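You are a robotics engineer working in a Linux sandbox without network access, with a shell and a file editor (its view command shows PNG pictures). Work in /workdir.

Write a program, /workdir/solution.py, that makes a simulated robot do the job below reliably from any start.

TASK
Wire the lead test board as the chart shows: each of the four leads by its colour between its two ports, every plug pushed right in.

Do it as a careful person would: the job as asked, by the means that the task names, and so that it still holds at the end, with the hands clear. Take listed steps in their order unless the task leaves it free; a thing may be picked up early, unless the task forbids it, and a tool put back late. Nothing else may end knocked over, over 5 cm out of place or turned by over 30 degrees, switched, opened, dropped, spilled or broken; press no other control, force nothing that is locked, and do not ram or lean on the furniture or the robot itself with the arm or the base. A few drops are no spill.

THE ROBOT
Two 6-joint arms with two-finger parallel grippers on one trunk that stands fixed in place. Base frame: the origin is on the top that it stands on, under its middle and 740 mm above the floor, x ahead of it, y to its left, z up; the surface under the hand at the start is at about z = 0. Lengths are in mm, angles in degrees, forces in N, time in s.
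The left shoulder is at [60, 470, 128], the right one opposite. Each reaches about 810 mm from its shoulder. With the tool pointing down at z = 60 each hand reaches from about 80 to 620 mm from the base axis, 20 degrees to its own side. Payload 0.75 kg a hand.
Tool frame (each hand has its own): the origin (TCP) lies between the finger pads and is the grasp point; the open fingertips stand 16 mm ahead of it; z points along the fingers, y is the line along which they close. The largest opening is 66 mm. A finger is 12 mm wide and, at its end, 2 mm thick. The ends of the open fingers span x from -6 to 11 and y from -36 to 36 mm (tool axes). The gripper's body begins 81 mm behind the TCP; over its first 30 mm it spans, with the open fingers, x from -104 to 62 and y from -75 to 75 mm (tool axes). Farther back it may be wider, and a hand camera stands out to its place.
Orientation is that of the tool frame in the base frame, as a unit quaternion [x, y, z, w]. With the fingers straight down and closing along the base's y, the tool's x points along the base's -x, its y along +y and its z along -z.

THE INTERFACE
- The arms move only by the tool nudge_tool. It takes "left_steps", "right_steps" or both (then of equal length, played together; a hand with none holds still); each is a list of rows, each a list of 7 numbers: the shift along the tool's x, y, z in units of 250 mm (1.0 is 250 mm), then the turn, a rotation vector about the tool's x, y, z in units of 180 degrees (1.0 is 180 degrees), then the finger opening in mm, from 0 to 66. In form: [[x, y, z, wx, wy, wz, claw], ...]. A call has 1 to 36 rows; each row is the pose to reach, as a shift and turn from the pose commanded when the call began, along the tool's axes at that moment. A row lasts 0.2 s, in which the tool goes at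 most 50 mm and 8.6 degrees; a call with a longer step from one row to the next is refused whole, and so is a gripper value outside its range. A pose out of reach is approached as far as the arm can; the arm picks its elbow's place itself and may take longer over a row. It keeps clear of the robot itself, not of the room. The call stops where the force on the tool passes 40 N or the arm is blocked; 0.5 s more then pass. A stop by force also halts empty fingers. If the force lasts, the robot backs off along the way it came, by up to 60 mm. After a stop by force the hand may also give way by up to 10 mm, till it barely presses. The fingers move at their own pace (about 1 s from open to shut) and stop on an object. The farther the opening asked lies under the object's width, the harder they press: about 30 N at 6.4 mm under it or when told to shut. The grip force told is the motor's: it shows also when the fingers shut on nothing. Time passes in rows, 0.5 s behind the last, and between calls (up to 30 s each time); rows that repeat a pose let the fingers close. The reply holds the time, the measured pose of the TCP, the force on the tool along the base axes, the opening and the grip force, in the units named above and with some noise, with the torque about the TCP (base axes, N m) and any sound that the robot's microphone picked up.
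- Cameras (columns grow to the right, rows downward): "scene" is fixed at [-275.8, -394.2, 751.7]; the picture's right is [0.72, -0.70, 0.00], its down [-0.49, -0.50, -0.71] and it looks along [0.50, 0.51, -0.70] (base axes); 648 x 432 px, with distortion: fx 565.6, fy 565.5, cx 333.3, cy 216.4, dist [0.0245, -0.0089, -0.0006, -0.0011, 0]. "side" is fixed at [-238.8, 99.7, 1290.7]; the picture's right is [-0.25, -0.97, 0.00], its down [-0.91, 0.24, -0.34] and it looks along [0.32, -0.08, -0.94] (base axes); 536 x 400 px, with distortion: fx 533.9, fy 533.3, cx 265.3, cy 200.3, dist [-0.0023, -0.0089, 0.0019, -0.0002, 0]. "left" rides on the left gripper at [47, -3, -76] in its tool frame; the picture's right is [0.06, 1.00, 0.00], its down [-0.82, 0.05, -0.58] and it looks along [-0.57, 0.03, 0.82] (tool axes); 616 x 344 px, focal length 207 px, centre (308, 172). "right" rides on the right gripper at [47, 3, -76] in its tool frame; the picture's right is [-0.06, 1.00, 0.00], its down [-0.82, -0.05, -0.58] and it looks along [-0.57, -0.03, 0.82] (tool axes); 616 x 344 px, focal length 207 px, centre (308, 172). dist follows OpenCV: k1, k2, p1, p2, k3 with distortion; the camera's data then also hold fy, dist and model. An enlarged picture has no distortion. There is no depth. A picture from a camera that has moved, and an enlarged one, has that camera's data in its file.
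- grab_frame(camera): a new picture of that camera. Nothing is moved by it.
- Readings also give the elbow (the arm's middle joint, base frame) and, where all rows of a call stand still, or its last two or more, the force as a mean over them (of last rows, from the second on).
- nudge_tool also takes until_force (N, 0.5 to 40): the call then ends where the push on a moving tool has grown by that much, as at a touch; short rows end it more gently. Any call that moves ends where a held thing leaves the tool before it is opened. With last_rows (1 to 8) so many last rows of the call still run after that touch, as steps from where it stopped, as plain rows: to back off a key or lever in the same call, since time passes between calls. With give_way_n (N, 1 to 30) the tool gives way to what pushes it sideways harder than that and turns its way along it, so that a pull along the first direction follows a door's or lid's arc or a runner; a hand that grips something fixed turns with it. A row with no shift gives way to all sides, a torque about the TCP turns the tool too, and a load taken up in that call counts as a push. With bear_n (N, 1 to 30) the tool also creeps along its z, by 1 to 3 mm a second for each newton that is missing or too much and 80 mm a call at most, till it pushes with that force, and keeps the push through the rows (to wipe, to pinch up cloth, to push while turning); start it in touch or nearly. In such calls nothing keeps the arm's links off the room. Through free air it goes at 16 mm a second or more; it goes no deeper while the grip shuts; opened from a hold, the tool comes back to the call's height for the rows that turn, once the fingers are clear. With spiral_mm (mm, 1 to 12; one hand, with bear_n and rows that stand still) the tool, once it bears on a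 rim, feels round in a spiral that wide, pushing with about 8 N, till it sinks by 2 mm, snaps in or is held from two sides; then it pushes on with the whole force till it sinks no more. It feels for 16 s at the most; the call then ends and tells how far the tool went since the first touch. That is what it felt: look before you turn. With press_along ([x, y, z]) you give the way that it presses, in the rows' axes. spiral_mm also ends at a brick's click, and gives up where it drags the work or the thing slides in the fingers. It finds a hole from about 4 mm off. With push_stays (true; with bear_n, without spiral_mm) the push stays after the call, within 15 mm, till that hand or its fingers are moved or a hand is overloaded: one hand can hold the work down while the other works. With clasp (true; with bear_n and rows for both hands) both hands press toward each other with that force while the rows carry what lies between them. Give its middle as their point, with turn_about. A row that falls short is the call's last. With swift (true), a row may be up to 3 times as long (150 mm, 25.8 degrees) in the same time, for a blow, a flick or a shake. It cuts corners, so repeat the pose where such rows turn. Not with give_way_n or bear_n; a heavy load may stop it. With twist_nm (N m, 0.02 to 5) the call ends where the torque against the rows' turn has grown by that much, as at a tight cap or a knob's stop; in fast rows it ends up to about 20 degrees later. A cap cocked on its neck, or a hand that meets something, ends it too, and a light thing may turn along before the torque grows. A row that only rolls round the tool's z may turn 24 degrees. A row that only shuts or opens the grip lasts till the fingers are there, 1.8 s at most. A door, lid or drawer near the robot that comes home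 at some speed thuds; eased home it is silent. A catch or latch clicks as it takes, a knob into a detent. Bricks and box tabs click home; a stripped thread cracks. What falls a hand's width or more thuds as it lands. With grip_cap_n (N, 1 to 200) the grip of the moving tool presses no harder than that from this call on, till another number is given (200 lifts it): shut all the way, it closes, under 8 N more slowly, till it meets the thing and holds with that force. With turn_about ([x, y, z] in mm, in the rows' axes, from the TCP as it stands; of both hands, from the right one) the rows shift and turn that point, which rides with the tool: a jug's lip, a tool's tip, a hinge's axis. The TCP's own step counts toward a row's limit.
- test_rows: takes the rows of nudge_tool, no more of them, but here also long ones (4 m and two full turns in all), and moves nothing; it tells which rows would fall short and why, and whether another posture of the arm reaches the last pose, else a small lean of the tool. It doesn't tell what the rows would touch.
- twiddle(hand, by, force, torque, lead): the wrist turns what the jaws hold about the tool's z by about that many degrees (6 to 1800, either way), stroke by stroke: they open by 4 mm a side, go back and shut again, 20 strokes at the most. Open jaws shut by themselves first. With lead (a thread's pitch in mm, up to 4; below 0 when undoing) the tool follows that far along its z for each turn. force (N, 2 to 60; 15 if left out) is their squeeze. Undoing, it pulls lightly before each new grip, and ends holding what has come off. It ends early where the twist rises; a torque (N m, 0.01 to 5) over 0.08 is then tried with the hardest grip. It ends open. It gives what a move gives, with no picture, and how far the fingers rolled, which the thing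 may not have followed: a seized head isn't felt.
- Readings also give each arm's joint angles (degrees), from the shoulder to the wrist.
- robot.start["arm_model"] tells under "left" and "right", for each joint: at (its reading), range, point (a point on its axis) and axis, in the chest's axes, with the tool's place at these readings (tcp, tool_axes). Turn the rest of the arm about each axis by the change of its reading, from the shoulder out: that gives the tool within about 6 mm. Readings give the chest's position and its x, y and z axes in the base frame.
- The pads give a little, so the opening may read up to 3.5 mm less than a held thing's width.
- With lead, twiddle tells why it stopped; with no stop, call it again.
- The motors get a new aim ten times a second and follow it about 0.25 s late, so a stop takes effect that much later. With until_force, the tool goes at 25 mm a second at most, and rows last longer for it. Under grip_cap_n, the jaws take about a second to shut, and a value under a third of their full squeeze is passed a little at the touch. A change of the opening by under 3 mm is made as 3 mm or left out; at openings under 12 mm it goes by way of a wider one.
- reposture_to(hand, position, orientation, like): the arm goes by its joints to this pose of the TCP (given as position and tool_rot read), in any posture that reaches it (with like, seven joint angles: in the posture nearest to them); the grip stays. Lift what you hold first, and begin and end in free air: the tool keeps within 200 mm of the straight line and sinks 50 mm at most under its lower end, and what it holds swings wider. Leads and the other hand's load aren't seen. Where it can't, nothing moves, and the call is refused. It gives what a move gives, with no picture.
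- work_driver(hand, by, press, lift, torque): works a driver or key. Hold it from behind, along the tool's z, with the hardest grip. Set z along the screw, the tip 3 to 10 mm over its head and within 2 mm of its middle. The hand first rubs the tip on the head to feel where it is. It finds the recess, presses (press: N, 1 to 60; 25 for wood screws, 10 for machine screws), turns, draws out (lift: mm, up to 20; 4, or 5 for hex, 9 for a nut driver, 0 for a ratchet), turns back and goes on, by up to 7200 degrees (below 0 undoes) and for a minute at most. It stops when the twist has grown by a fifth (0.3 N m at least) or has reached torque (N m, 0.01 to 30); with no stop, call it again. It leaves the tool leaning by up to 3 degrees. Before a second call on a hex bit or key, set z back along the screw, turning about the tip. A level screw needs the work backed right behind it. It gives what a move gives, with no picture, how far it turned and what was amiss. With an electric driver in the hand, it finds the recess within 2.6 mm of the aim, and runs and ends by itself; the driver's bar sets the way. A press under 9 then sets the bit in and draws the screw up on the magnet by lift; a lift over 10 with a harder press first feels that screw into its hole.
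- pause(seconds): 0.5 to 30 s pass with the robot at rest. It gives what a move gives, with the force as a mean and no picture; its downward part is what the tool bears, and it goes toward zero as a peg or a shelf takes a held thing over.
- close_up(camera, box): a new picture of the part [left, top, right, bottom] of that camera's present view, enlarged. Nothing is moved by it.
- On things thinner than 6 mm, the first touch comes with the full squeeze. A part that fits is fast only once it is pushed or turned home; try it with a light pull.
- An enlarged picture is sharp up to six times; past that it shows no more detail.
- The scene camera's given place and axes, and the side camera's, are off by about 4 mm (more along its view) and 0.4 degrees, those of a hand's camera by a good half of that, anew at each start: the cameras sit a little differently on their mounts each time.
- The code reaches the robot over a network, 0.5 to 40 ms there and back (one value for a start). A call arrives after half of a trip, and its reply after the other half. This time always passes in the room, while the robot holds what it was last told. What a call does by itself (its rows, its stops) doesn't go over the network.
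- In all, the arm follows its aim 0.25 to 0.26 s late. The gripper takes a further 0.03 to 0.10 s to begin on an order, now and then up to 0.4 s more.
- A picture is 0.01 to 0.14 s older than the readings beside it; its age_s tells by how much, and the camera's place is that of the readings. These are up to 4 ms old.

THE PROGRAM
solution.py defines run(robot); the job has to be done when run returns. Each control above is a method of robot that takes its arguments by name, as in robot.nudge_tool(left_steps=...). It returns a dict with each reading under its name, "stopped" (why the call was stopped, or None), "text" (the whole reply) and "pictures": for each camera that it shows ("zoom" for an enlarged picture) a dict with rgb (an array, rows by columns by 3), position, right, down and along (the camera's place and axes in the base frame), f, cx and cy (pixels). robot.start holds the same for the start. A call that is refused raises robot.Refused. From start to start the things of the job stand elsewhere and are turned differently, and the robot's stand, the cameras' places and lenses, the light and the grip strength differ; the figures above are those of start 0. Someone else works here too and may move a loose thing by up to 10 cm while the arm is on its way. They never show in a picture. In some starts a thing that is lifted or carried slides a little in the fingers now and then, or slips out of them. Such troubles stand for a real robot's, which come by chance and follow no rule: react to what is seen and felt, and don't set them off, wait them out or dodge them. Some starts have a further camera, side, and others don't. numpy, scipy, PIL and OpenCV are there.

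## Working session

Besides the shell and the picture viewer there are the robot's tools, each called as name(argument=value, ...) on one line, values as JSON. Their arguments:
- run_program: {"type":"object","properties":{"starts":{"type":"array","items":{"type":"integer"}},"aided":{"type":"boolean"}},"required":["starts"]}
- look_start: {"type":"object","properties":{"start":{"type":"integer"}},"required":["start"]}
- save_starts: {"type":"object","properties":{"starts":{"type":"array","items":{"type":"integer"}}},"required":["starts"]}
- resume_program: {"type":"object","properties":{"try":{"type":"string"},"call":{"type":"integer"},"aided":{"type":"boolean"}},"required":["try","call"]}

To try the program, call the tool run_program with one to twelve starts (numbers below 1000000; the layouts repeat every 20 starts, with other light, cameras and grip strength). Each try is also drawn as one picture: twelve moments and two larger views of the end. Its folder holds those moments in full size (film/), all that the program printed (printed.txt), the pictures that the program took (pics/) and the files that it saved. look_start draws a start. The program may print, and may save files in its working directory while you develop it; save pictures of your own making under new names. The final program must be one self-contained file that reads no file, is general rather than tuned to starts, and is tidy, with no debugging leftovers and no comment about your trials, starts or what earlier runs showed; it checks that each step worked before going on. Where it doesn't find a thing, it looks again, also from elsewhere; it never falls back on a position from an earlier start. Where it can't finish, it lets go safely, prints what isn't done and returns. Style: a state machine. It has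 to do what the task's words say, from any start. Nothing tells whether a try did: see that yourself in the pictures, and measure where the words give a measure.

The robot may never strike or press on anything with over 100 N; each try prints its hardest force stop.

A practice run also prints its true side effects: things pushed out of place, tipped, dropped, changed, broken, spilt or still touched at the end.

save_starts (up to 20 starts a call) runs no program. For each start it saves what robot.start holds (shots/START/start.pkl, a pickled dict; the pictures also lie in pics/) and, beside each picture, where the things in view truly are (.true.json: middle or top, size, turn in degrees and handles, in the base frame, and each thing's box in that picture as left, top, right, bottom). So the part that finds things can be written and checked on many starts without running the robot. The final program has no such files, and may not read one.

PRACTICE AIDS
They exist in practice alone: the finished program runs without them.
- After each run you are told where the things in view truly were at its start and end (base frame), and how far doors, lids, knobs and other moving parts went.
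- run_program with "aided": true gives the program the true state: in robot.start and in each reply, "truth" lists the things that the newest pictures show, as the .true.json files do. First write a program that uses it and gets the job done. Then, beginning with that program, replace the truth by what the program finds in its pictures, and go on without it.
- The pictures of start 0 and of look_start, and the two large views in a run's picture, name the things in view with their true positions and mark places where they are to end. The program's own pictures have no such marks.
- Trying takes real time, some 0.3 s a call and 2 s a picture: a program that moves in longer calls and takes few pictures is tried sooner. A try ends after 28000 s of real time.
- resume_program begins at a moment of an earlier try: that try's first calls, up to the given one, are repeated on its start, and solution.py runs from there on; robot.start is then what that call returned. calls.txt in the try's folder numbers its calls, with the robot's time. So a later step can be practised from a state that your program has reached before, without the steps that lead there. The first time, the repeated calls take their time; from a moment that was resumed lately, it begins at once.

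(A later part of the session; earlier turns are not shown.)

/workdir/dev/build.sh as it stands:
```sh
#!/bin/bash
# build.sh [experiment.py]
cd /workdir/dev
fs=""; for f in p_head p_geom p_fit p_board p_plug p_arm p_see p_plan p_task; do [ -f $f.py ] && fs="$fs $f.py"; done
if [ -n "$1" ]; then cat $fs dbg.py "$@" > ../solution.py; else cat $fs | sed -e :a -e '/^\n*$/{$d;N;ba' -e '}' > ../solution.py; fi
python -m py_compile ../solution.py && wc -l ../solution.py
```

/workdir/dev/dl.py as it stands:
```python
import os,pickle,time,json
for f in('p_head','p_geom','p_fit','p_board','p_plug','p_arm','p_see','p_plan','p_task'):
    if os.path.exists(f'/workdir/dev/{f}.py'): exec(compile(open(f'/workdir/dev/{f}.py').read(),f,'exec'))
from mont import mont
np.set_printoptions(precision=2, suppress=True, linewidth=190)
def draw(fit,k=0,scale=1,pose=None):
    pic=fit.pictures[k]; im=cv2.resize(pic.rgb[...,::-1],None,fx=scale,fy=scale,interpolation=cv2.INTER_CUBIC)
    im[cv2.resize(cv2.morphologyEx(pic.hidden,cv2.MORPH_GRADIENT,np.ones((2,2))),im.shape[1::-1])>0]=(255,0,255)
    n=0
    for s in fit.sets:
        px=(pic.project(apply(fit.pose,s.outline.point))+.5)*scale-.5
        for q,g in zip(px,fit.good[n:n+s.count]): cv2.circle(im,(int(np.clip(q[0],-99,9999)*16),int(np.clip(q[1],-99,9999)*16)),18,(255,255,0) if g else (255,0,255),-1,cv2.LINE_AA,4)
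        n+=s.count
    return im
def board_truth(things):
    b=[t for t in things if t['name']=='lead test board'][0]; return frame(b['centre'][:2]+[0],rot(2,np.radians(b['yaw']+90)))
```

```bash
cd /workdir/dev; cat trace.py dbg.py pv.py off.py; ./build.sh trace.py
```

```text
def _wrap(cls,name,after):
    f=getattr(cls,name)
    def g(self,*a,**k):
        t=_tm.time(); r=f(self,*a,**k); after(self,r,*a,**k); return r
    setattr(cls,name,g)
def _pl(p):
    x,y,z=middle(p); pitch,roll=np.degrees(np.arcsin(p.pose[2,0])),roll_of(p.pose)
    return f'{p.colour} {p.kind} ({x:.0f},{y:.0f},{z:.0f}) {np.degrees(heading(p.pose)):.0f}'+(f' p{pitch:.0f} r{roll:.0f}' if abs(pitch)+abs(roll)>1 else '')+f' m{p.merit:.2f}'
def _flat(x):
    if isinstance(x,Arm): return ('@arm',x.side)
    if isinstance(x,Port): return ('@port',x.name)
    if isinstance(x,Plug): return ('@plug',*x)
    if isinstance(x,Grasp): return ('@grasp',x.arm.side,*x[1:])
    if isinstance(x,Counter): return ('@counter',[(_flat(k),v) for k,v in x.items()])
    if isinstance(x,dict): return ('@dict',[(_flat(k),_flat(v)) for k,v in x.items()])
    if isinstance(x,np.ndarray) and x.dtype==bool: return ('@bits',np.packbits(x),x.shape)
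    if type(x) in(list,tuple,set): return ('@'+type(x).__name__,[_flat(v) for v in x])
    return x
def _unflat(x,arms):
    if type(x) is not tuple: return x
    k=x[0]; u=lambda v:_unflat(v,arms)
    if k=='@arm': return arms[x[1]]
    if k=='@port': return [p for p in PORTS if p.name==x[1]][0]
    if k=='@plug': return Plug(*(x[1:]+(0.8,))[:4])
    if k=='@grasp': return Grasp(arms[x[1]],*(x[2:]+(0,0,0))[:len(Grasp._fields)-1])
    if k=='@counter': return Counter({u(a):b for a,b in x[1]})
    if k=='@dict': return {u(a):u(b) for a,b in x[1]}
    if k=='@bits': return np.unpackbits(x[1])[:np.prod(x[2])].reshape(x[2]).astype(bool)
    return {'@list':list,'@tuple':tuple,'@set':set}[k](u(v) for v in x[1])
def _checkpoint(j,state):
    f=lambda o,skip:{k:_flat(v) for k,v in o.__dict__.items() if k not in skip}
    rep={k:v for k,v in j.rig.reply.items() if k not in('pictures','truth')}
    d=dict(state=state.name,job=f(j,('robot','rig','layout')),rig=f(j.rig,('robot','reply')),reply=rep,layout=f(j.layout,()),arms={a.side:f(a,('rig',)) for a in j.rig.arms})
    import gzip; _pk.dump(d,gzip.open(f'c{_N[0]:04d}_{state.name}.pkl','wb',1))
def restore(path,robot):
    import gzip; d=_pk.load(gzip.open(path)); arms={s:Arm.__new__(Arm) for s in('left','right')}
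    j=Job(robot); j.rig=Rig.__new__(Rig); j.layout=Layout.__new__(Layout); j.rig.robot=robot; j.rig.reply=d['reply']
    for o,k in((j,d['job']),(j.rig,d['rig']),(j.layout,d['layout']),*[(arms[s],d['arms'][s]) for s in arms]):
        o.__dict__.update({a:_unflat(b,arms) for a,b in k.items()})
    for a in arms.values(): a.rig=j.rig
    return j,State[d['state']]
def _hp(h): return f'{h[:3,3].round(0)} z{h[:3,2]}'
def _state(name):
    def after(j,r):
        x=''
        if name in('survey',): x=[_pl(p) for p in j.layout.lying]
        if name=='choose' and r.name=='SURVEY': x=j.port.name
        if name in('choose','approach') and r.name in('APPROACH','GRASP'): x=f'{j.port.name} {_pl(j.plug)} {j.plan.arm.side} direct={j.plan.direct} {_hp(j.plan.hand)}'
        if name=='grasp': x=f'w {j.arm.width} grip {j.rig.reply[j.arm.side+"_grip_force"]}'
        if name=='hold_board' and j.holder: x=f'{j.holder.where(j.holder.hand@frame(FINGERTIP))[:3,3]} F {j.holder.force}'
        if name=='read_chart': x=list(j.chart.values())
        if name=='set_down' and j.layout.lying: x=_pl(j.layout.lying[-1])
        L(f'== {name} -> {r.name}',x,f't={j.rig.reply["time_s"] if j.rig else 0}')
        if r.name in('CHOOSE','SET_DOWN','AIM','INSPECT') and j.rig: _checkpoint(j,r)
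        if _N[0]>LIMIT: L('CALL LIMIT'); raise SystemExit
    _wrap(Job,name,after)
LIMIT=700
for _s in State:
    if _s is not State.DONE: _state(_s.name.lower())
_wrap(Job,'push_with',lambda j,r,F: L('    push',F,j.tip(),j.arm.force))
def _nom(j): return inv(grasp_pose(j.shape,20))
_wrap(Job,'see_held',lambda j,r,p: (L('    held',r,sd(inv(j.arm.hand@_nom(j))@j.held),_LAST[-2].merit,_LAST[-1].merit,_LAST[-2].surprise),show('held',draw(_LAST[-2]))))
_wrap(Job,'see_ports',lambda j,r,a,ps,*k: ([L('    port',p.name,T is not None and sd(T),_LAST[-1].merit) for p,T in r.items()],show('port',draw(_LAST[-1]))))
_wrap(Arm,'see_board',lambda a,r,ps: r or (L('    board',a.side,r),r is False and show('noboard',ps[0].rgb[...,::-1])))
_wrap(Arm,'move',lambda a,r,g,p,*x,**k: r or L('    move short',a.side,a.where(p)[:3,3]-g[-1][:3,3]))
_wrap(Arm,'lower',lambda a,r,g: L('    lower',r,a.where(a.hand)[:3,3]-g[:3,3]))
_wrap(Rig,'loosen',lambda a,r,sh,*k: sh>2 and _N[0]>2 and L('    loosen',sh,k))
_LAST=[]; _fp=fit_plug
def fit_plug(*a):
    f=_fp(*a); _LAST.append(f); del _LAST[:-2]; return f
_mp=measure_plug
def measure_plug(views,plug,*a):
    r=_mp(views,plug,*a); L('    measured',_pl(r)); f=_fp(views[-1:],r.colour,SHAPES[r.kind],r.pose,spread(.01,.001)); show('seen',draw(f)); return r
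_press=Arm.press
def _p2(a,g,p,F):
    r=_press(a,g,p,F)
    if F[0]==3: L('    touch',_J[0].tip())
    return r
Arm.press=_p2; _J=[]
def run(robot):
    try:
        if globals().get('RESUME'):
            j,st=restore(RESUME,Spy(robot)); _N[0]=int(RESUME.split('/')[-1][1:5]); _J.append(j)
            robot.start['pictures']={**_pk.load(open(RESUME.rsplit('/',1)[0]+'/start.pkl','rb'))}
        else: j,st=Job(Spy(robot)),State.FIND_BOARD; _J.append(j)
        _pk.dump(robot.start['pictures'],open('start.pkl','wb'))
        j.run(st)
    except SystemExit: print('call limit')
    L('cpu',_tm.process_time(),dict((k[0]+' '+k[1].name,v) for k,v in j.tries.items() if v>dict(stroke=6,approach=3).get(k[0],1)))
import pickle as _pk, time as _tm
np.set_printoptions(precision=2, suppress=True, linewidth=200)
_LOG=open('log.txt','w'); _REC=[]; _N=[0]
def L(*a):
    print(f'[{_N[0]}]',*[(f'{x:.2f}' if isinstance(x,float) else x) for x in a],file=_LOG,flush=True)
def sd(T):
    s=step_of(T); return f'{s[:3]} {np.degrees(s[3:])}'
class Spy:
    def __init__(s,robot): s._r=robot; s.start=robot.start; s.Refused=robot.Refused; s.truth=robot.start.get('truth')
    def __getattr__(s,name):
        def f(**k):
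            r=getattr(s._r,name)(**k); _N[0]+=1
            if r.get('truth'): s.truth=r['truth']
            extra=[l for l in r['text'].split('\n') if not l.startswith(('left_','right_','chest','head','time','left j','right j')) and name not in('close_up','grab_frame')]
            extra=[e for e in extra if not e.startswith(('stops so','stopped in'))]
            if extra or r.get('stopped'): L('  robot:',(r.get('stopped') or '')[:140],extra)
            return r
        return f
def draw(fit,k=0):
    pic=fit.views[k][0]; im=pic.rgb[...,::-1].copy(); im[cv2.morphologyEx(pic.hidden,cv2.MORPH_GRADIENT,np.ones((2,2)))>0]=(128,0,128); return overlay(im,fit,k)
def overlay(im,fit,k=0):
    n=0; pic=fit.views[k][0]
    for s in getattr(fit,'sets',[]):
        for q,g in zip(pic.project(apply(inv(fit.views[k][2])@fit.pose,s.outline.point)),fit.good[n:n+s.count]): cv2.circle(im,(int(np.clip(q[0],-99,9999)*16),int(np.clip(q[1],-99,9999)*16)),18,(255,255,0) if g else (255,0,255),-1,cv2.LINE_AA,4)
        n+=s.count
    return im
def show(name,im): cv2.imwrite(f'd{_N[0]:04d}_{name}.jpg',im,[1,90])
def keep(name,**k): _pk.dump(k,open(f'k{_N[0]:04d}_{name}.pkl','wb'))
def board_truth(things):
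    b=[t for t in things if t['name']=='lead test board'][0]; return frame(b['centre'][:2]+[0],rot(2,np.radians(b['yaw']+90)))
import sys,glob,os,cv2
from mont import mont
def picmap(run):
    calls=[int(l.split()[0]) for l in open(run+'/calls.txt') if l.split() and l.split()[0].isdigit() and ('grab_frame' in l or 'close_up' in l)]
    pics=sorted([p for p in glob.glob(run+'/pics/*.png') if not os.path.basename(p).startswith('000_')],key=lambda p:int(os.path.basename(p).split('_')[0]))
    return dict(zip(calls,pics)),len(calls),len(pics)
if __name__=='__main__':
    run=glob.glob('/workdir/runs/'+sys.argv[1]+'*')[0]; cols=int(sys.argv[2]); scale=float(sys.argv[3]); m,a,b=picmap(run)
    if a!=b: print('calls',a,'pics',b)
    ims=[];lab=[]
    for t in sys.argv[4:]:
        if t.isdigit():
            k=min(m,key=lambda c:abs(c-int(t))); ims.append(cv2.imread(m[k])); lab.append(f'{k} '+os.path.basename(m[k]))
        else:
            f=sorted(glob.glob(run+'/'+t+'*'))[0]; ims.append(cv2.imread(f)); lab.append(os.path.basename(f))
    ims=[cv2.resize(i,(616,round(616*i.shape[0]/i.shape[1]))) if i.shape[1]!=616 else i for i in ims]
    mont(ims,'/workdir/v/a.png',cols,scale,lab)
# offline access to a run: job state from checkpoints, pictures by call number
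exec(open('/workdir/dev/dl.py').read())
import glob,gzip,pickle as _pk
from pv import picmap
_t=open('/workdir/dev/trace.py').read(); exec(_t[_t.index('def _flat'):_t.index('def _state(name)')])
_t=open('/workdir/dev/dbg.py').read(); exec(_t[_t.index('def sd'):_t.index('class Spy')]); exec(_t[_t.index('def draw'):_t.index('def show')])
class Run:
    def __init__(s,name):
        s.dir=glob.glob('/workdir/runs/'+name+'*')[0]; s.map=picmap(s.dir)[0]
    def data(s,call):
        f=s.map[call]; d=json.load(open(f[:-4]+'.json')); d['rgb']=cv2.imread(f)[...,::-1].copy(); return d
    def job(s,call):
        f=[c for c in sorted(glob.glob(s.dir+'/c0*.pkl')) if int(os.path.basename(c)[1:5])<=call][-1]
        class R: start={'pictures':pickle.load(open(s.dir+'/start.pkl','rb'))}; Refused=ValueError
        return restore(f,R)[0]
    def pic(s,j,side,wide,width,*others):
        """sets the arm at the wide picture's place; gives the pictures"""
        arm=j.rig.arms[side=='right']; ps=[Picture(s.data(c)) for c in (wide,*others)]
        arm.joints=arm.solve(ps[0].pose@inv(arm.mount)); arm.width=width
        for p in ps: arm.mask_fingers(p)
        return arm,ps
1817 ../solution.py
```

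run_program(starts=[19,3,0,6], aided=true)

```text
start 19: the program ran to its end; ended at 537 s after 410 calls; force stops 0; side effects: none; picture: runs/017_start19/film.png
truly, at the start (base frame, mm): red lead middle [188.0, -216.0, 10.0]; red wide plug middle [165.0, -73.0, 13.0], turned 0.0 degrees; red narrow plug middle [209.0, -71.0, 13.0], turned 0.0 degrees; yellow lead middle [185.0, 213.0, 10.0]; yellow wide plug middle [164.0, 69.0, 13.0], turned -180.0 degrees; yellow barrel plug middle [208.0, 69.0, 14.0], turned -180.0 degrees; blue lead middle [281.0, 213.0, 10.0]; blue wide plug middle [260.0, 69.0, 13.0], turned -180.0 degrees; blue narrow plug middle [304.0, 69.0, 13.0], turned -180.0 degrees; green lead middle [284.0, -215.0, 10.0]; green jack plug middle [261.0, -68.0, 14.0], turned 0.0 degrees; green jack plug middle [305.0, -68.0, 14.0], turned 0.0 degrees; lead test board middle [294.0, -1.0, 69.0], turned -90.0 degrees; wiring chart middle [593.0, 2.0, 133.0], turned -89.0 degrees; blue polishing cloth middle [359.0, 524.0, 18.0], its own corners [[299.0, 597.0, 9.0], [337.0, 515.0, 1.0], [346.0, 469.0, 4.0], [412.0, 604.0, 1.0]], 26% lying open
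truly, at the end (base frame, mm): red lead middle [257.0, 150.0, 22.0]; red wide plug middle [349.0, 116.0, 41.0], turned -90.0 degrees; red narrow plug middle [348.0, 271.0, 40.0], turned -90.0 degrees; yellow lead middle [283.0, 116.0, 23.0]; yellow wide plug middle [348.0, 217.0, 40.0], turned -89.0 degrees; yellow barrel plug middle [350.0, -54.0, 40.0], turned -90.0 degrees; blue lead middle [302.0, -37.0, 20.0]; blue wide plug middle [349.0, 62.0, 40.0], turned -91.0 degrees; blue narrow plug middle [351.0, -219.0, 40.0], turned -91.0 degrees; green lead middle [278.0, -231.0, 22.0]; green jack plug middle [354.0, -108.0, 40.0], turned -89.0 degrees; green jack plug middle [355.0, -273.0, 40.0], turned -90.0 degrees; blue polishing cloth middle [359.0, 524.0, 18.0], its own corners [[299.0, 597.0, 9.0], [337.0, 515.0, 1.0], [346.0, 469.0, 4.0], [412.0, 604.0, 1.0]], 26% lying open; purple t-shirt middle [418.0, -568.0, 44.0], its own corners (two of the hem, then the upper outer ends) [[512.0, -560.0, 4.0], [408.0, -587.0, 2.0], [499.0, -439.0, 12.0], [487.0, -627.0, 1.0]], the middle of its top edge [308.0, -536.0, 4.0], 12% lying open; lead test board middle [295.0, -1.0, 69.0], turned -90.0 degrees
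All eight plugs are in as the chart shows.

start 3: the program ran to its end; ended at 571 s after 448 calls; force stops 1, the hardest at 40 N; side effects: none; picture: runs/017_start3/film.png
truly, at the start (base frame, mm): red lead middle [255.0, -99.0, 10.0]; red wide plug middle [232.0, 44.0, 13.0], turned 0.0 degrees; red narrow plug middle [277.0, 45.0, 13.0], turned 0.0 degrees; yellow lead middle [254.0, 329.0, 10.0]; yellow wide plug middle [232.0, 185.0, 13.0], turned -180.0 degrees; yellow barrel plug middle [276.0, 185.0, 14.0], turned -180.0 degrees; blue lead middle [350.0, 328.0, 10.0]; blue wide plug middle [328.0, 185.0, 13.0], turned -180.0 degrees; blue narrow plug middle [372.0, 184.0, 13.0], turned -180.0 degrees; green lead middle [351.0, -99.0, 10.0]; green jack plug middle [328.0, 47.0, 14.0], turned 0.0 degrees; green jack plug middle [372.0, 47.0, 14.0], turned 0.0 degrees; lead test board middle [362.0, 115.0, 69.0], turned -90.0 degrees; wiring chart middle [642.0, 123.0, 133.0], turned -88.0 degrees
truly, at the end (base frame, mm): red lead middle [358.0, 251.0, 27.0]; red wide plug middle [419.0, 232.0, 40.0], turned -90.0 degrees; red narrow plug middle [420.0, 387.0, 40.0], turned -90.0 degrees; yellow lead middle [349.0, 238.0, 22.0]; yellow wide plug middle [419.0, 333.0, 40.0], turned -91.0 degrees; yellow barrel plug middle [419.0, 62.0, 40.0], turned -91.0 degrees; blue lead middle [370.0, 87.0, 24.0]; blue wide plug middle [419.0, 178.0, 40.0], turned -89.0 degrees; blue narrow plug middle [419.0, -102.0, 40.0], turned -92.0 degrees; green lead middle [342.0, -111.0, 20.0]; green jack plug middle [422.0, 8.0, 40.0], turned -90.0 degrees; green jack plug middle [422.0, -157.0, 40.0], turned -90.0 degrees; blue polishing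 cloth middle [408.0, 624.0, 18.0], its own corners [[349.0, 697.0, 9.0], [387.0, 615.0, 1.0], [396.0, 569.0, 4.0], [462.0, 704.0, 1.0]], 26% lying open; purple t-shirt middle [468.0, -467.0, 44.0], its own corners (two of the hem, then the upper outer ends) [[562.0, -459.0, 4.0], [458.0, -486.0, 2.0], [549.0, -339.0, 12.0], [537.0, -527.0, 1.0]], the middle of its top edge [358.0, -436.0, 4.0], 12% lying open; lead test board middle [364.0, 115.0, 69.0], turned -90.0 degrees
All eight plugs are in as the chart shows.

start 0: the program ran to its end; ended at 534 s after 414 calls; force stops 0; side effects: none; picture: runs/017_start0/film.png
truly, at the start (base frame, mm): red lead middle [155.0, -214.0, 10.0]; red wide plug middle [124.0, -73.0, 13.0], turned 4.0 degrees; red narrow plug middle [168.0, -69.0, 13.0], turned 3.0 degrees; yellow lead middle [129.0, 213.0, 10.0]; yellow wide plug middle [116.0, 68.0, 13.0], turned -176.0 degrees; yellow barrel plug middle [160.0, 71.0, 14.0], turned -176.0 degrees; blue lead middle [225.0, 218.0, 10.0]; blue wide plug middle [212.0, 74.0, 13.0], turned -176.0 degrees; blue narrow plug middle [256.0, 76.0, 13.0], turned -177.0 degrees; green lead middle [251.0, -208.0, 10.0]; green jack plug middle [220.0, -63.0, 14.0], turned 4.0 degrees; green jack plug middle [264.0, -61.0, 14.0], turned 4.0 degrees; lead test board middle [250.0, 6.0, 69.0], turned -86.0 degrees; wiring chart middle [544.0, 55.0, 133.0], turned -91.0 degrees; blue polishing cloth middle [309.0, 524.0, 18.0], its own corners [[249.0, 597.0, 9.0], [287.0, 515.0, 1.0], [296.0, 469.0, 4.0], [362.0, 604.0, 1.0]], 26% lying open
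truly, at the end (base frame, mm): red lead middle [241.0, 175.0, 30.0]; red wide plug middle [298.0, 126.0, 40.0], turned -86.0 degrees; red narrow plug middle [289.0, 281.0, 40.0], turned -87.0 degrees; yellow lead middle [228.0, 122.0, 22.0]; yellow wide plug middle [292.0, 227.0, 40.0], turned -86.0 degrees; yellow barrel plug middle [309.0, -44.0, 40.0], turned -87.0 degrees; blue lead middle [259.0, -31.0, 20.0]; blue wide plug middle [301.0, 72.0, 40.0], turned -87.0 degrees; blue narrow plug middle [319.0, -209.0, 40.0], turned -87.0 degrees; green lead middle [246.0, -227.0, 23.0]; green jack plug middle [315.0, -98.0, 40.0], turned -86.0 degrees; green jack plug middle [325.0, -262.0, 40.0], turned -87.0 degrees; blue polishing cloth middle [309.0, 524.0, 18.0], its own corners [[249.0, 597.0, 9.0], [287.0, 515.0, 1.0], [296.0, 469.0, 4.0], [362.0, 604.0, 1.0]], 26% lying open; purple t-shirt middle [368.0, -568.0, 44.0], its own corners (two of the hem, then the upper outer ends) [[462.0, -560.0, 4.0], [358.0, -587.0, 2.0], [449.0, -439.0, 12.0], [437.0, -627.0, 1.0]], the middle of its top edge [258.0, -536.0, 4.0], 12% lying open; lead test board middle [251.0, 6.0, 69.0], turned -86.0 degrees
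All eight plugs are in as the chart shows.

start 6: the program ran to its end; ended at 568 s after 430 calls; force stops 0; side effects: none; picture: runs/017_start6/film.png
truly, at the start (base frame, mm): red lead middle [231.0, -266.0, 10.0]; red wide plug middle [212.0, -122.0, 13.0], turned -1.0 degrees; red narrow plug middle [256.0, -122.0, 13.0], turned -1.0 degrees; yellow lead middle [241.0, 163.0, 10.0]; yellow wide plug middle [215.0, 19.0, 13.0], turned 179.0 degrees; yellow barrel plug middle [259.0, 18.0, 14.0], turned 179.0 degrees; blue lead middle [337.0, 160.0, 10.0]; blue wide plug middle [311.0, 17.0, 13.0], turned 179.0 degrees; blue narrow plug middle [355.0, 15.0, 13.0], turned 179.0 degrees; green lead middle [327.0, -268.0, 10.0]; green jack plug middle [308.0, -121.0, 14.0], turned -1.0 degrees; green jack plug middle [352.0, -122.0, 14.0], turned -1.0 degrees; lead test board middle [344.0, -54.0, 69.0], turned -91.0 degrees; wiring chart middle [637.0, -33.0, 133.0], turned -87.0 degrees; purple t-shirt middle [468.0, -618.0, 44.0], its own corners (two of the hem, then the upper outer ends) [[562.0, -610.0, 4.0], [458.0, -637.0, 2.0], [549.0, -489.0, 12.0], [537.0, -677.0, 1.0]], the middle of its top edge [358.0, -586.0, 4.0], 12% lying open
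truly, at the end (base frame, mm): red lead middle [325.0, 86.0, 21.0]; red wide plug middle [402.0, 61.0, 41.0], turned -91.0 degrees; red narrow plug middle [407.0, 216.0, 40.0], turned -91.0 degrees; yellow lead middle [341.0, 63.0, 24.0]; yellow wide plug middle [404.0, 162.0, 40.0], turned -90.0 degrees; yellow barrel plug middle [398.0, -109.0, 40.0], turned -92.0 degrees; blue lead middle [353.0, -93.0, 20.0]; blue wide plug middle [401.0, 7.0, 40.0], turned -92.0 degrees; blue narrow plug middle [395.0, -274.0, 40.0], turned -91.0 degrees; green lead middle [320.0, -284.0, 23.0]; green jack plug middle [400.0, -163.0, 40.0], turned -91.0 degrees; green jack plug middle [396.0, -328.0, 40.0], turned -92.0 degrees; blue polishing cloth middle [409.0, 474.0, 18.0], its own corners [[349.0, 547.0, 9.0], [387.0, 465.0, 1.0], [396.0, 419.0, 4.0], [462.0, 554.0, 1.0]], 26% lying open; purple t-shirt middle [468.0, -618.0, 44.0], its own corners (two of the hem, then the upper outer ends) [[562.0, -610.0, 4.0], [458.0, -637.0, 2.0], [549.0, -489.0, 12.0], [537.0, -677.0, 1.0]], the middle of its top edge [358.0, -586.0, 4.0], 12% lying open; lead test board middle [345.0, -55.0, 69.0], turned -91.0 degrees; picking mat middle [235.0, 305.0, -236.0], turned -90.0 degrees
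All eight plugs are in as the chart shows.
```

View /workdir/runs/017_start19/film.png

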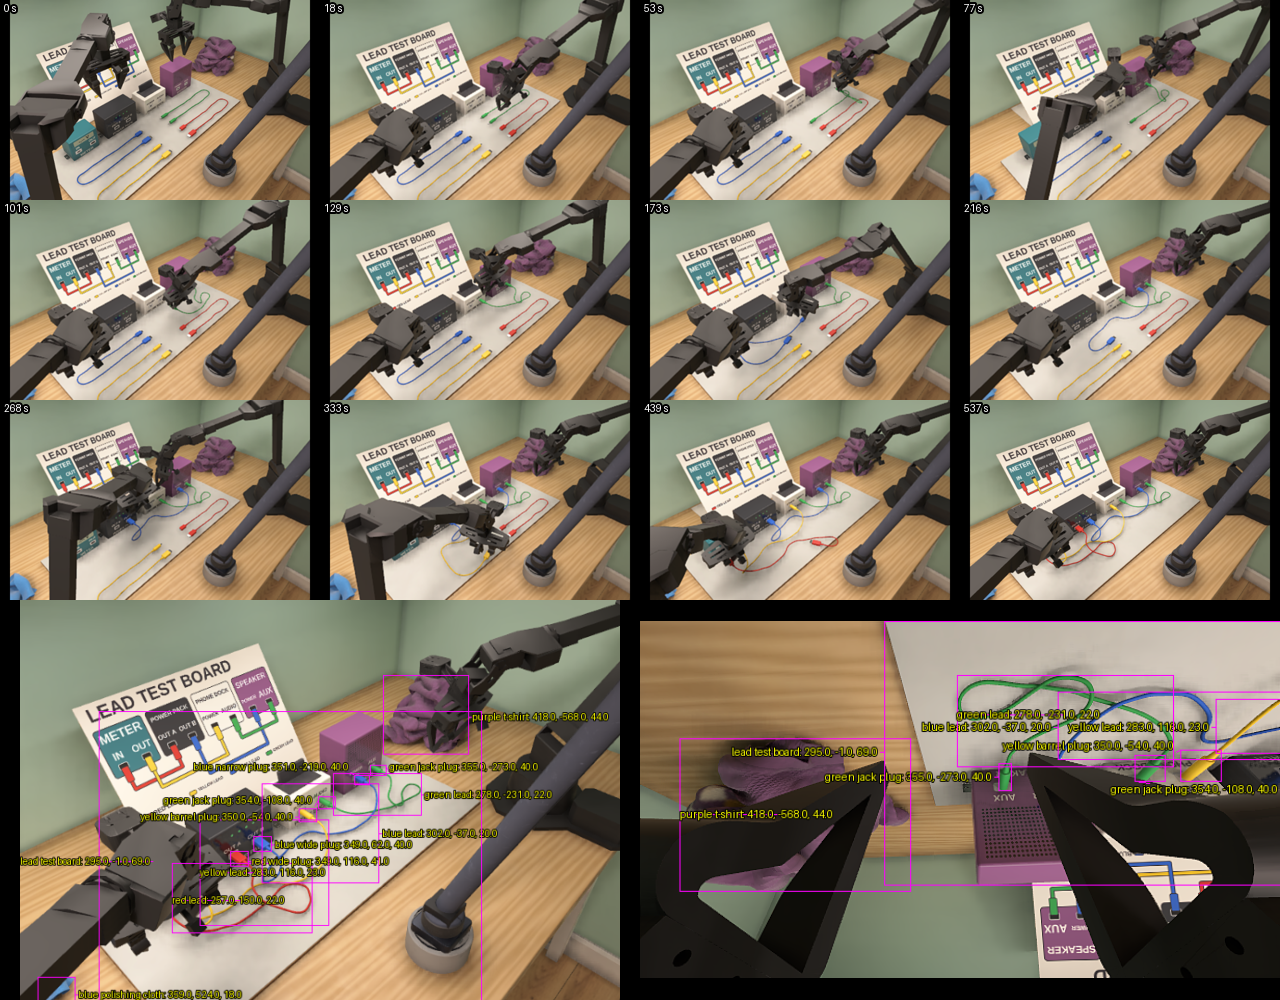

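```bash
cd /workdir/runs; cat 017_start19/log.txt | cut -c1-190 | grep -v "    push\|    touch" | head -230
```

```text
[1] == find_board -> CALIBRATE  t=0.0
[21] == calibrate -> READ_CHART  t=26.4
[22] == read_chart -> SURVEY ['red', 'yellow', 'red', 'blue', 'yellow', 'green', 'blue', 'green'] t=26.4
[29] == survey -> CHOOSE ['blue narrow (-35,70,13) -89 m0.93', 'blue wide (10,69,13) -91 m0.91', 'red wide (-131,-70,13) 90 m1.00', 'red narrow (-86,-68,13) 90 m0.99', 'yellow wide (-131,73,
[29] == choose -> APPROACH SPEAKER AUX green jack (10,-69,14) 90 m1.05 right direct=True [ 10. -73.  27.] z[ 0.    0.34 -0.94] t=34.9
[34]     measured green jack (10,-69,14) 90 m0.98
[34] == approach -> GRASP SPEAKER AUX green jack (10,-69,14) 90 m0.98 right direct=True [ 10. -73.  27.] z[ 0.    0.34 -0.94] t=41.1
[36]     lower True [-0.35  0.58  0.48]
[38] == grasp -> CARRY w 10.6 grip 23.4 t=48.0
[41] == carry -> HOLD_BOARD  t=54.5
[45] == hold_board -> AIM [ 93.12 -97.45  86.53] F [ 3.  -4.7 23. ] t=62.0
[47]     held True [ 0.25 -0.06 -0.11] [-0.   -0.5   0.11] 0.78 0.78 0.88
[53] == aim -> PUSH  t=68.8
[57]   robot:  ['heard: snap']
[58] == push -> RELEASE  t=73.4
[60] == release -> CHECK_SEAT  t=77.2
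[65]     port SPEAKER AUX [ 1.04 -0.06 -0.  ] [-0.    1.04 -0.33] 0.95
[65] == check_seat -> CHOOSE  t=84.2
[65] == choose -> APPROACH PHONE DOCK AUDIO green jack (-34,-69,14) 90 m1.04 right direct=True [-34. -73.  27.] z[ 0.    0.34 -0.94] t=84.2
[70]     measured green jack (-34,-71,14) 90 m0.93
[70] == approach -> GRASP PHONE DOCK AUDIO green jack (-34,-71,14) 90 m0.93 right direct=True [-34. -75.  27.] z[ 0.    0.34 -0.94] t=89.3
[72]     lower True [ 0.88 -0.15  0.56]
[74] == grasp -> CARRY w 10.6 grip 24.7 t=96.1
[77] == carry -> HOLD_BOARD  t=102.7
[81] == hold_board -> AIM [ 94.31  68.31 103.73] F [ 2.9 -2.4 26.5] t=109.6
[83]     held True [ 0.69 -0.04 -0.24] [ 0.   -0.45  0.18] 0.77 0.76 0.73
[89] == aim -> PUSH  t=116.5
[91]   robot:  ['heard: snap']
[93] == push -> RELEASE  t=120.2
[95] == release -> CHECK_SEAT  t=124.0
[100]     port PHONE DOCK AUDIO [ 0.43  0.02 -0.01] [-0.    0.94  0.03] 0.93
[100] == check_seat -> CHOOSE  t=130.0
[100] == choose -> APPROACH SPEAKER POWER blue narrow (-35,70,13) -89 m0.93 left direct=False [-35.  74.  27.] z[ 0.   -0.34 -0.94] t=130.0
[106]     measured blue wide (-34,70,13) -90 m0.94
[106] == approach -> CHOOSE  t=137.5
[106] == choose -> SURVEY SPEAKER POWER t=137.5
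[109] == survey -> CHOOSE ['red wide (-131,-70,13) 90 m1.00', 'red narrow (-86,-68,13) 90 m0.99', 'yellow wide (-131,73,13) -90 m0.83', 'yellow barrel (-87,70,14) -90 m0.96', 'blue wide (-34
[109] == choose -> APPROACH SPEAKER POWER blue narrow (10,68,13) -90 m0.91 left direct=False [ 9. 70. 28.] z[ 0.12 -0.24 -0.96] t=141.7
[114]     measured blue narrow (10,68,13) -89 m0.86
[114] == approach -> GRASP SPEAKER POWER blue narrow (10,68,13) -89 m0.86 left direct=False [ 8. 70. 28.] z[ 0.12 -0.24 -0.96] t=146.8
[116]     lower True [ 0.95 -0.18  1.03]
[118] == grasp -> SET_DOWN w 13.2 grip 23.6 t=153.9
[119]     held True [-0.65 -0.16 -1.07] [-3.75 -5.24 -0.47] 0.77 0.76 0.76
[125] == set_down -> CHOOSE blue narrow (0,-50,13) -75 m0.70 t=163.5
[125] == choose -> APPROACH SPEAKER POWER blue narrow (0,-50,13) -75 m0.70 right direct=True [ -1. -46.  27.] z[ 0.09 -0.33 -0.94] t=163.5
[131]     measured blue narrow (0,-50,13) -76 m0.96
[131] == approach -> GRASP SPEAKER POWER blue narrow (0,-50,13) -76 m0.96 right direct=True [ -1. -46.  27.] z[ 0.08 -0.33 -0.94] t=171.5
[133]     lower True [-0.13  1.24  0.45]
[135] == grasp -> CARRY w 13.0 grip 24.0 t=178.2
[138] == carry -> HOLD_BOARD  t=184.2
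[145] == hold_board -> AIM [ 92.59 -40.06  85.5 ] F [ 0.3 -0.1 31.5] t=194.3
[147]     held True [ 2.37 -0.21 -0.45] [ 0.    0.04 -0.29] 0.77 0.77 0.81
[153] == aim -> PUSH  t=201.3
[154]   robot:  ['heard: snap']
[156] == push -> RELEASE  t=204.1
[158] == release -> CHECK_SEAT  t=208.0
[163]     port SPEAKER POWER [ 0.85 -0.21 -0.03] [-0.06  0.94 -0.37] 0.91
[163] == check_seat -> CHOOSE  t=214.5
[163] == choose -> APPROACH POWER PACK OUT B blue wide (-34,70,13) -90 m0.95 left direct=True [-34.  74.  27.] z[ 0.   -0.34 -0.94] t=214.5
[169]     measured blue wide (-47,62,13) -82 m0.93
[169] == approach -> CHOOSE  t=221.1
[169] == choose -> APPROACH POWER PACK OUT B blue wide (-47,62,13) -82 m0.93 left direct=True [-48.  66.  27.] z[ 0.05 -0.34 -0.94] t=221.1
[174]     measured blue wide (-48,62,13) -82 m0.87
[174] == approach -> GRASP POWER PACK OUT B blue wide (-48,62,13) -82 m0.87 left direct=True [-48.  66.  27.] z[ 0.05 -0.34 -0.94] t=224.6
[177]     lower True [ 0.41 -1.24  0.46]
[179] == grasp -> CARRY w 16.0 grip 24.4 t=232.3
[182] == carry -> HOLD_BOARD  t=238.7
[186] == hold_board -> AIM [  92.56 -119.     85.66] F [ 2.5  2.5 26.4] t=245.4
[188]     held True [ 1.42  0.18 -1.58] [ 0.   -0.04 -0.12] 0.74 0.81 1.24
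[198] == aim -> PUSH  t=258.2
[201]   robot:  ['heard: snap']
[203] == push -> RELEASE  t=262.8
[205] == release -> CHECK_SEAT  t=267.5
[210]     port POWER PACK OUT B [ 0.41 -0.04 -0.01] [ 0.03  4.1  -0.21] 0.80
[210] == check_seat -> CHOOSE  t=273.1
[210] == choose -> APPROACH PHONE DOCK POWER yellow barrel (-87,70,14) -90 m0.96 left direct=True [-87.  74.  27.] z[-0.   -0.34 -0.94] t=273.1
[215]     measured yellow barrel (-87,69,14) -90 m0.79
[215] == approach -> GRASP PHONE DOCK POWER yellow barrel (-87,69,14) -90 m0.79 left direct=True [-87.  73.  27.] z[ 0.   -0.34 -0.94] t=278.4
[217]     lower True [ 0.64 -0.58  0.83]
[219] == grasp -> CARRY w 10.6 grip 23.9 t=286.2
[222] == carry -> HOLD_BOARD  t=292.7
[226] == hold_board -> AIM [  93.15 -225.96  138.12] F [ 2.9 -0.3 25.9] t=299.6
[228]     held True [-0.93  0.12 -0.71] [-0.   -0.39 -0.11] 0.76 0.76 0.47
[238] == aim -> PUSH  t=312.6
[239]   robot:  ['heard: snap']
[241] == push -> RELEASE  t=315.4
[243] == release -> CHECK_SEAT  t=319.2
[248]     port PHONE DOCK POWER [ 0.57 -0.38  0.06] [-0.    2.7   0.26] 0.88
[248] == check_seat -> CHOOSE  t=324.8
[248] == choose -> APPROACH METER OUT yellow wide (-131,73,13) -90 m0.83 left direct=True [-131.   75.   27.] z[ 0.   -0.24 -0.97] t=324.8
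[253]     measured yellow wide (-135,68,13) -73 m0.78
[253] == approach -> GRASP METER OUT yellow wide (-135,68,13) -73 m0.78 left direct=True [-135.   70.   27.] z[ 0.07 -0.23 -0.97] t=329.2
[255]     lower True [-0.06  0.47  0.02]
[257] == grasp -> CARRY w 16.0 grip 24.1 t=338.2
[260] == carry -> HOLD_BOARD  t=344.2
[264] == hold_board -> AIM [ 93.65  41.35 103.71] F [ 3.7  7.3 26.2] t=351.5
[266]     held True [1.56 0.03 2.15] [-0.2  -5.67 -0.19] 0.83 0.86 1.14
[274]   robot:  ['heard: snap']
[274] == aim -> PUSH  t=361.7
[276] == push -> RELEASE  t=363.5
[278] == release -> CHECK_SEAT  t=367.4
[283]     port METER OUT [-0.16 -0.17  0.01] [ 0.18  2.56 -0.48] 0.87
[283] == check_seat -> CHOOSE  t=373.9
[283] == choose -> APPROACH POWER PACK OUT A red wide (-131,-70,13) 90 m1.00 right direct=False [-131.  -72.   27.] z[-0.    0.24 -0.97] t=373.9
[289]     measured red wide (-131,-70,13) 90 m0.95
[289] == approach -> GRASP POWER PACK OUT A red wide (-131,-70,13) 90 m0.95 right direct=False [-131.  -72.   27.] z[ 0.    0.24 -0.97] t=380.9
[291]     lower True [ 0.59 -0.54  0.25]
[293] == grasp -> SET_DOWN w 16.0 grip 24.1 t=387.9
[294]     held True [ 0.57 -0.21  2.16] [ 0.31 -6.52 -0.32] 0.86 0.86 0.58
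[300] == set_down -> CHOOSE red wide (-120,0,13) 45 m0.70 t=398.4
[300] == choose -> APPROACH METER IN red narrow (-86,-68,13) 90 m0.99 right direct=False [-86. -70.  27.] z[ 0.    0.24 -0.97] t=398.4
[305]     measured red narrow (-87,-68,13) 94 m0.92
[305] == approach -> GRASP METER IN red narrow (-87,-68,13) 94 m0.92 right direct=False [-86. -71.  27.] z[-0.02  0.34 -0.94] t=402.3
[307]     lower True [-0.85 -0.25  0.38]
[309] == grasp -> SET_DOWN w 13.0 grip 23.5 t=409.9
[310]     held True [ 0.7  -0.03 -0.42] [0.74 0.16 0.3 ] 0.78 0.76 0.58
[316] == set_down -> CHOOSE red narrow (-60,0,13) 60 m0.70 t=420.1
[316] == choose -> APPROACH METER IN red narrow (-60,0,13) 60 m0.70 left direct=True [-62.  -3.  27.] z[ 0.17  0.3  -0.94] t=420.1
[322]     measured red narrow (-61,-1,13) 60 m0.94
[322] == approach -> GRASP METER IN red narrow (-61,-1,13) 60 m0.94 left direct=True [-63.  -4.  27.] z[ 0.17  0.3  -0.94] t=427.6
[324]     lower True [-1.12  0.51 -0.31]
[326] == grasp -> CARRY w 13.0 grip 24.5 t=434.3
[329] == carry -> HOLD_BOARD  t=440.1
[333] == hold_board -> AIM [ 93.62  89.34 103.66] F [ 1.3  4.9 25.4] t=447.8
[335]     held True [-0.37  0.14 -0.18] [-0.24  0.53  0.07] 0.79 0.81 0.73
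[341] == aim -> PUSH  t=454.6
[342]   robot:  ['heard: snap']
[344] == push -> RELEASE  t=457.3
[346] == release -> CHECK_SEAT  t=461.2
[351]     port METER IN [ 0.07  0.01 -0.01] [-0.09  0.55 -0.69] 0.84
[351] == check_seat -> CHOOSE  t=468.0
[351] == choose -> APPROACH POWER PACK OUT A red wide (-120,0,13) 45 m0.70 left direct=True [-123.   -3.   27.] z[ 0.24  0.24 -0.94] t=468.0
[356]     measured red wide (-121,9,13) 28 m0.97
[356] == approach -> GRASP POWER PACK OUT A red wide (-121,9,13) 28 m0.97 left direct=True [-124.    7.   27.] z[ 0.3   0.16 -0.94] t=472.4
[358]     lower True [ 0.69 -0.3   0.2 ]
[360] == grasp -> CARRY w 16.0 grip 24.1 t=480.5
[363] == carry -> HOLD_BOARD  t=485.3
[367] == hold_board -> AIM [ 93.45 -62.19  85.39] F [ 5.1  5.3 24.6] t=492.2
[369]     held True [ 0.25  0.21 -1.25] [-0.5  -0.7   0.04] 0.77 0.83 0.82
[378]     held True [ 0.3   0.22 -1.24] [-0.39 -0.9   0.06] 0.82 0.83 0.16
[384] == aim -> PUSH  t=509.2
[387]   robot:  ['heard: snap']
[389] == push -> RELEASE  t=513.8
[391] == release -> CHECK_SEAT  t=517.6
[396]     port POWER PACK OUT A [-0.02  0.11 -0.01] [-0.04  4.36  0.15] 0.75
[396] == check_seat -> CHOOSE  t=523.8
[396] == choose -> INSPECT  t=523.8
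[399]     port METER OUT [-0.58 -0.22  0.01] [0.12 2.03 0.01] 0.88
[399]     port METER IN [-0.27 -0.04 -0.02] [ 0.12 -0.2  -0.21] 0.88
[402]     port POWER PACK OUT A [ 0.18  0.08 -0.01] [0.01 4.46 0.11] 0.83
[402]     port POWER PACK OUT B [-0.17  0.05 -0.02] [-0.02  2.28 -1.29] 0.83
[406]     port PHONE DOCK POWER [ 0.27  0.07 -0.  ] [-0.   0.6 -0.4] 0.93
[406]     port PHONE DOCK AUDIO [ 0.31 -0.15  0.02] [-0.    0.24  0.42] 0.93
[409]     port SPEAKER AUX [ 1.15 -0.12  0.03] [-0.    0.06 -0.57] 0.92
[409]     port SPEAKER POWER [ 0.75 -0.11 -0.  ] [-0.03 -0.02 -0.96] 0.92
[409] == inspect -> FINISH  t=534.8
[410] == finish -> DONE  t=536.5
[410] cpu 23.51 {}
```

```bash
cd /workdir/dev; cat > odd.sh <<'E'
#!/bin/bash
# odd.sh RUNPREFIX : irregular lines of logs
for d in /workdir/runs/$1*; do echo "#### $(basename $d) $(tail -1 $d/log.txt | cut -c1-200)"; 
grep -v "    push\|    touch\|measured\|lower True\|held True\|heard: snap'\]\|    port .*\] \[\|-> APPROACH\|approach -> GRASP\|grasp -> CARRY\|carry -> HOLD\|hold_board -> AIM\|aim -> PUSH\|push -> RELEASE\|release -> CHECK\|check_seat -> CHOOSE\|find_board -> CAL\|calibrate -> READ\|read_chart -> SUR\|finish -> DONE\|^\[[0-9]*\] cpu\|choose -> INSPECT\|inspect -> FINISH\|set_down -> CHOOSE\|grasp -> SET_DOWN" $d/log.txt | cut -c1-${2:-170}; 
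echo "snaps $(grep -c 'heard: snap' $d/log.txt)  setdowns $(grep -c 'set_down -> ' $d/log.txt) grasps $(grep -c '== grasp' $d/log.txt)"; grep "    port" $d/log.txt | tail -8 | sed 's/.*port //' | awk '{gsub(/[][]/," ");n=NF; printf "%.1f/%.0f/%.0f ",$(n-6),$(n-2),$(n-1)}'; echo; done
E
chmod +x odd.sh; ./odd.sh 017 220
```

```text
#### 017_start0 [414] cpu 21.84 {}
[29] == survey -> CHOOSE ['blue wide (-34,70,13) -90 m0.95', 'blue narrow (10,68,13) -90 m0.92', 'red wide (-130,-71,13) 90 m1.01', 'red narrow (-86,-69,13) 90 m0.98', 'yellow wide (-131,73,13) -90 m0.83', 'yellow barrel
[40]     board right None
[172] == approach -> CHOOSE  t=226.2
[222]     board left None
[362] == approach -> CHOOSE  t=474.7
snaps 8  setdowns 3 grasps 11
-0.6/2/-0 -0.3/0/-1 0.1/2/-0 0.3/3/1 0.1/1/-0 -0.0/1/0 0.3/1/-1 0.4/0/-0 
#### 017_start19 [410] cpu 23.51 {}
[29] == survey -> CHOOSE ['blue narrow (-35,70,13) -89 m0.93', 'blue wide (10,69,13) -91 m0.91', 'red wide (-131,-70,13) 90 m1.00', 'red narrow (-86,-68,13) 90 m0.99', 'yellow wide (-131,73,13) -90 m0.83', 'yellow barrel
[106] == approach -> CHOOSE  t=137.5
[106] == choose -> SURVEY SPEAKER POWER t=137.5
[109] == survey -> CHOOSE ['red wide (-131,-70,13) 90 m1.00', 'red narrow (-86,-68,13) 90 m0.99', 'yellow wide (-131,73,13) -90 m0.83', 'yellow barrel (-87,70,14) -90 m0.96', 'blue wide (-34,70,13) -90 m0.95', 'blue narr
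[169] == approach -> CHOOSE  t=221.1
snaps 8  setdowns 3 grasps 11
-0.6/2/0 -0.3/-0/-0 0.2/4/0 -0.2/2/-1 0.3/1/-0 0.3/0/0 1.1/0/-1 0.8/-0/-1 
#### 017_start3 [448] cpu 24.18 {'stroke METER OUT': 8}
[32] == survey -> CHOOSE ['red narrow (-130,-72,13) 88 m0.87', 'red narrow (-86,-69,13) 91 m0.86', 'blue wide (-34,70,13) -90 m1.00', 'blue narrow (10,68,13) -90 m0.98', 'green jack (-34,-69,14) 90 m0.59', 'green jack (1
[44]     board right None
[97]   robot: stopped in row 3 (right hand): the force on the tool passed its limit at 40 N (the readings are from after the stop); the commanded pose is  []
[100]     move short right [-0.02  0.75 14.19]
[101]     move short left [ 1.98 -1.83 28.29]
[102]     move short left [ 3.93 -3.35 11.19]
[103]     move short right [ 0.19  1.69 17.58]
[114]     lower False [ 0.92 -1.62  5.65]
[172] == approach -> CHOOSE  t=229.2
[318] == choose -> SURVEY POWER PACK OUT A t=409.5
[346] == survey -> CHOOSE ['red wide (-130,-70,13) 90 m1.01', 'red narrow (-86,-68,13) 90 m1.01'] t=432.3
[391] == approach -> CHOOSE  t=490.3
[394]     board left None
snaps 8  setdowns 1 grasps 9
0.4/1/-1 0.6/0/0 -0.1/3/0 -0.3/2/1 -0.0/1/0 0.3/0/1 0.2/1/-2 0.7/1/-1 
#### 017_start6 [430] cpu 22.21 {}
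[30] == survey -> CHOOSE ['yellow wide (-130,71,13) -90 m1.00', 'blue wide (-34,71,13) -90 m0.97', 'blue narrow (10,68,13) -90 m0.95', 'red wide (-130,-71,13) 90 m1.00', 'red narrow (-86,-68,13) 90 m1.00', 'yellow barrel
[77]     board right None
[125]     lower False [ 1.67 -3.8   3.38]
[176] == approach -> CHOOSE  t=234.3
[221]     lower False [1.11 1.96 5.35]
[227]     board right None
[321]     board right None
[337]     board right None
snaps 8  setdowns 4 grasps 12
-0.0/0/0 -0.2/2/1 -0.1/4/1 -0.1/2/-0 0.2/1/-0 0.1/1/0 0.9/1/-1 0.8/-0/-0 
```

```bash
cd /workdir/runs; awk -F'[][]' '$2>=78 && $2<=135' 017_start3/log.txt | cut -c1-330; echo; awk -F'[][]' '$2>=116 && $2<=150 || $2>=212 && $2<=240' 017_start6/log.txt | cut -c1-200; sed -n 90,104p 017_start3/calls.txt | cut -c1-200; ls 017_start3/film
```

```text
[78]     lower True [-1.26  0.18  0.04]
[80] == grasp -> CARRY w 10.6 grip 32.4 t=99.9
[83] == carry -> HOLD_BOARD  t=106.4
[87] == hold_board -> AIM [ 90.92  67.06 102.8 ] F [ 6.6 -5.7 24.2] t=113.0
[89]     held True [ 0.16 -0.15  0.29] [-0.   -0.74  0.29] 0.73 0.72 0.68
[92]     touch [ 3.21 -0.02 -0.51]
[93]     push 6 [ 7.33 -0.   -0.76] [-12.3 -12.1  -1.6]
[94]     push 9 [ 9.85 -0.01 -0.56] [-15.1 -10.7  -0.3]
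[95]     push 12 [11.15  0.34 -0.76] [-25.6 -18.5  -1.3]
[95] == aim -> PUSH  t=120.0
[96]   robot:  ['heard: snap']
[96]     push 15 [15.19  0.02 -0.3 ] [-20.2  -7.   -8. ]
[97]   robot: stopped in row 3 (right hand): the force on the tool passed its limit at 40 N (the readings are from after the stop); the commanded pose is  []
[97]     push 17.50 [15.26 -0.02 -0.12] [ -6.3 -11.3  -4.4]
[98] == push -> RELEASE  t=123.3
[100]     move short right [-0.02  0.75 14.19]
[100] == release -> CHECK_SEAT  t=127.1
[101]     move short left [ 1.98 -1.83 28.29]
[102]     move short left [ 3.93 -3.35 11.19]
[103]     move short right [ 0.19  1.69 17.58]
[106]     port PHONE DOCK AUDIO [0.41 0.21 0.02] [0.   1.05 0.3 ] 0.92
[106] == check_seat -> CHOOSE  t=134.3
[106] == choose -> APPROACH SPEAKER POWER blue narrow (10,68,13) -90 m0.98 left direct=False [10. 68. 26.] z[ 0.   -0.1  -0.99] t=134.3
[112]     measured blue narrow (10,68,13) -90 m0.92
[112] == approach -> GRASP SPEAKER POWER blue narrow (10,68,13) -90 m0.92 left direct=False [10. 67. 26.] z[ 0.   -0.1  -0.99] t=141.9
[114]     lower False [ 0.92 -1.62  5.65]
[116] == grasp -> SET_DOWN w 12.7 grip 33.4 t=148.6
[117]     held True [-1.86 -0.26 -2.14] [ -0.68 -12.67  -0.34] 0.85 0.88 1.03
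[123] == set_down -> CHOOSE blue narrow (0,-50,13) 60 m0.70 t=162.2
[123] == choose -> APPROACH SPEAKER POWER blue narrow (0,-50,13) 60 m0.70 right direct=True [ -2. -53.  27.] z[ 0.17  0.3  -0.94] t=162.2
[129]     measured blue narrow (0,-50,17) 48 p-1 r16 m0.94
[129] == approach -> GRASP SPEAKER POWER blue narrow (0,-50,17) 48 p-1 r16 m0.94 right direct=True [  1. -55.  30.] z[ 0.04  0.39 -0.92] t=169.9
[131]     lower True [ 1.39  0.47 -0.28]
[133] == grasp -> CARRY w 12.7 grip 32.5 t=180.0

[116]     port PHONE DOCK AUDIO [ 0.19 -0.04  0.  ] [ 0.    1.53 -0.35] 0.89
[116] == check_seat -> CHOOSE  t=150.1
[116] == choose -> APPROACH SPEAKER POWER blue narrow (10,68,13) -90 m0.95 left direct=False [ 8. 73. 28.] z[ 0.12 -0.34 -0.93] t=150.1
[122]     measured blue narrow (10,68,13) -89 m0.91
[122] == approach -> GRASP SPEAKER POWER blue narrow (10,68,13) -89 m0.91 left direct=False [ 8. 73. 28.] z[ 0.12 -0.34 -0.93] t=157.6
[125]     lower False [ 1.67 -3.8   3.38]
[127] == grasp -> SET_DOWN w 13.1 grip 26.0 t=165.6
[128]     held True [-3.6   0.17 -5.17] [-5.04  0.92  0.83] 0.78 0.72 0.90
[134] == set_down -> CHOOSE blue narrow (0,-50,13) -90 m0.70 t=174.7
[134] == choose -> APPROACH SPEAKER POWER blue narrow (0,-50,13) -90 m0.70 right direct=True [ -0. -46.  27.] z[ 0.   -0.34 -0.94] t=174.7
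[140]     measured blue narrow (-1,-49,13) -91 m0.95
[140] == approach -> GRASP SPEAKER POWER blue narrow (-1,-49,13) -91 m0.95 right direct=True [ -1. -45.  27.] z[-0.   -0.34 -0.94] t=183.0
[142]     lower True [0.37 0.24 0.34]
[144] == grasp -> CARRY w 12.9 grip 26.5 t=190.2
[147] == carry -> HOLD_BOARD  t=196.8
[213]     port POWER PACK OUT B [ 0.25  0.22 -0.04] [-0.01  2.95  0.14] 0.80
[213] == check_seat -> CHOOSE  t=281.1
[213] == choose -> APPROACH PHONE DOCK POWER yellow barrel (-87,70,14) -90 m0.95 right direct=True [-87.  72.  27.] z[-0.   -0.24 -0.97] t=281.1
[219]     measured yellow barrel (-88,71,14) -90 m0.95
[219] == approach -> GRASP PHONE DOCK POWER yellow barrel (-88,71,14) -90 m0.95 right direct=True [-88.  73.  27.] z[ 0.   -0.24 -0.97] t=288.8
[221]     lower False [1.11 1.96 5.35]
[223] == grasp -> SET_DOWN w 10.3 grip 25.7 t=295.9
[224]     held True [ 2.81 -0.07 -2.16] [-0.   -7.01  0.01] 0.77 0.80 0.88
[227]     board right None
[230] == set_down -> CHOOSE yellow barrel (-60,25,14) -75 m0.70 t=305.2
[230] == choose -> APPROACH PHONE DOCK POWER yellow barrel (-60,25,14) -75 m0.70 right direct=True [-62.  33.  27.] z[ 0.09 -0.33 -0.94] t=305.2
[235]     measured yellow barrel (-58,27,14) -75 m0.97
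[235] == approach -> GRASP PHONE DOCK POWER yellow barrel (-58,27,14) -75 m0.97 right direct=True [-60.  36.  27.] z[ 0.09 -0.33 -0.94] t=308.2
[239]     lower True [ 1.23 -0.34 -0.3 ]
90 114.6 s grab_frame
91 115.8 s nudge_tool
92 117.3 s nudge_tool
93 118.2 s nudge_tool
94 119.1 s nudge_tool
95 120.0 s nudge_tool
96 120.9 s nudge_tool
97 122.4 s nudge_tool
98 123.3 s nudge_tool
99 125.2 s nudge_tool
100 127.1 s nudge_tool
101 128.6 s nudge_tool
102 131.9 s nudge_tool
103 133.4 s nudge_tool
104 134.3 s nudge_tool
00_0s.png
01_18s.png
02_44s.png
03_86s.png
04_112s.png
05_140s.png
06_178s.png
07_222s.png
08_278s.png
09_386s.png
10_479s.png
11_571s.png
```

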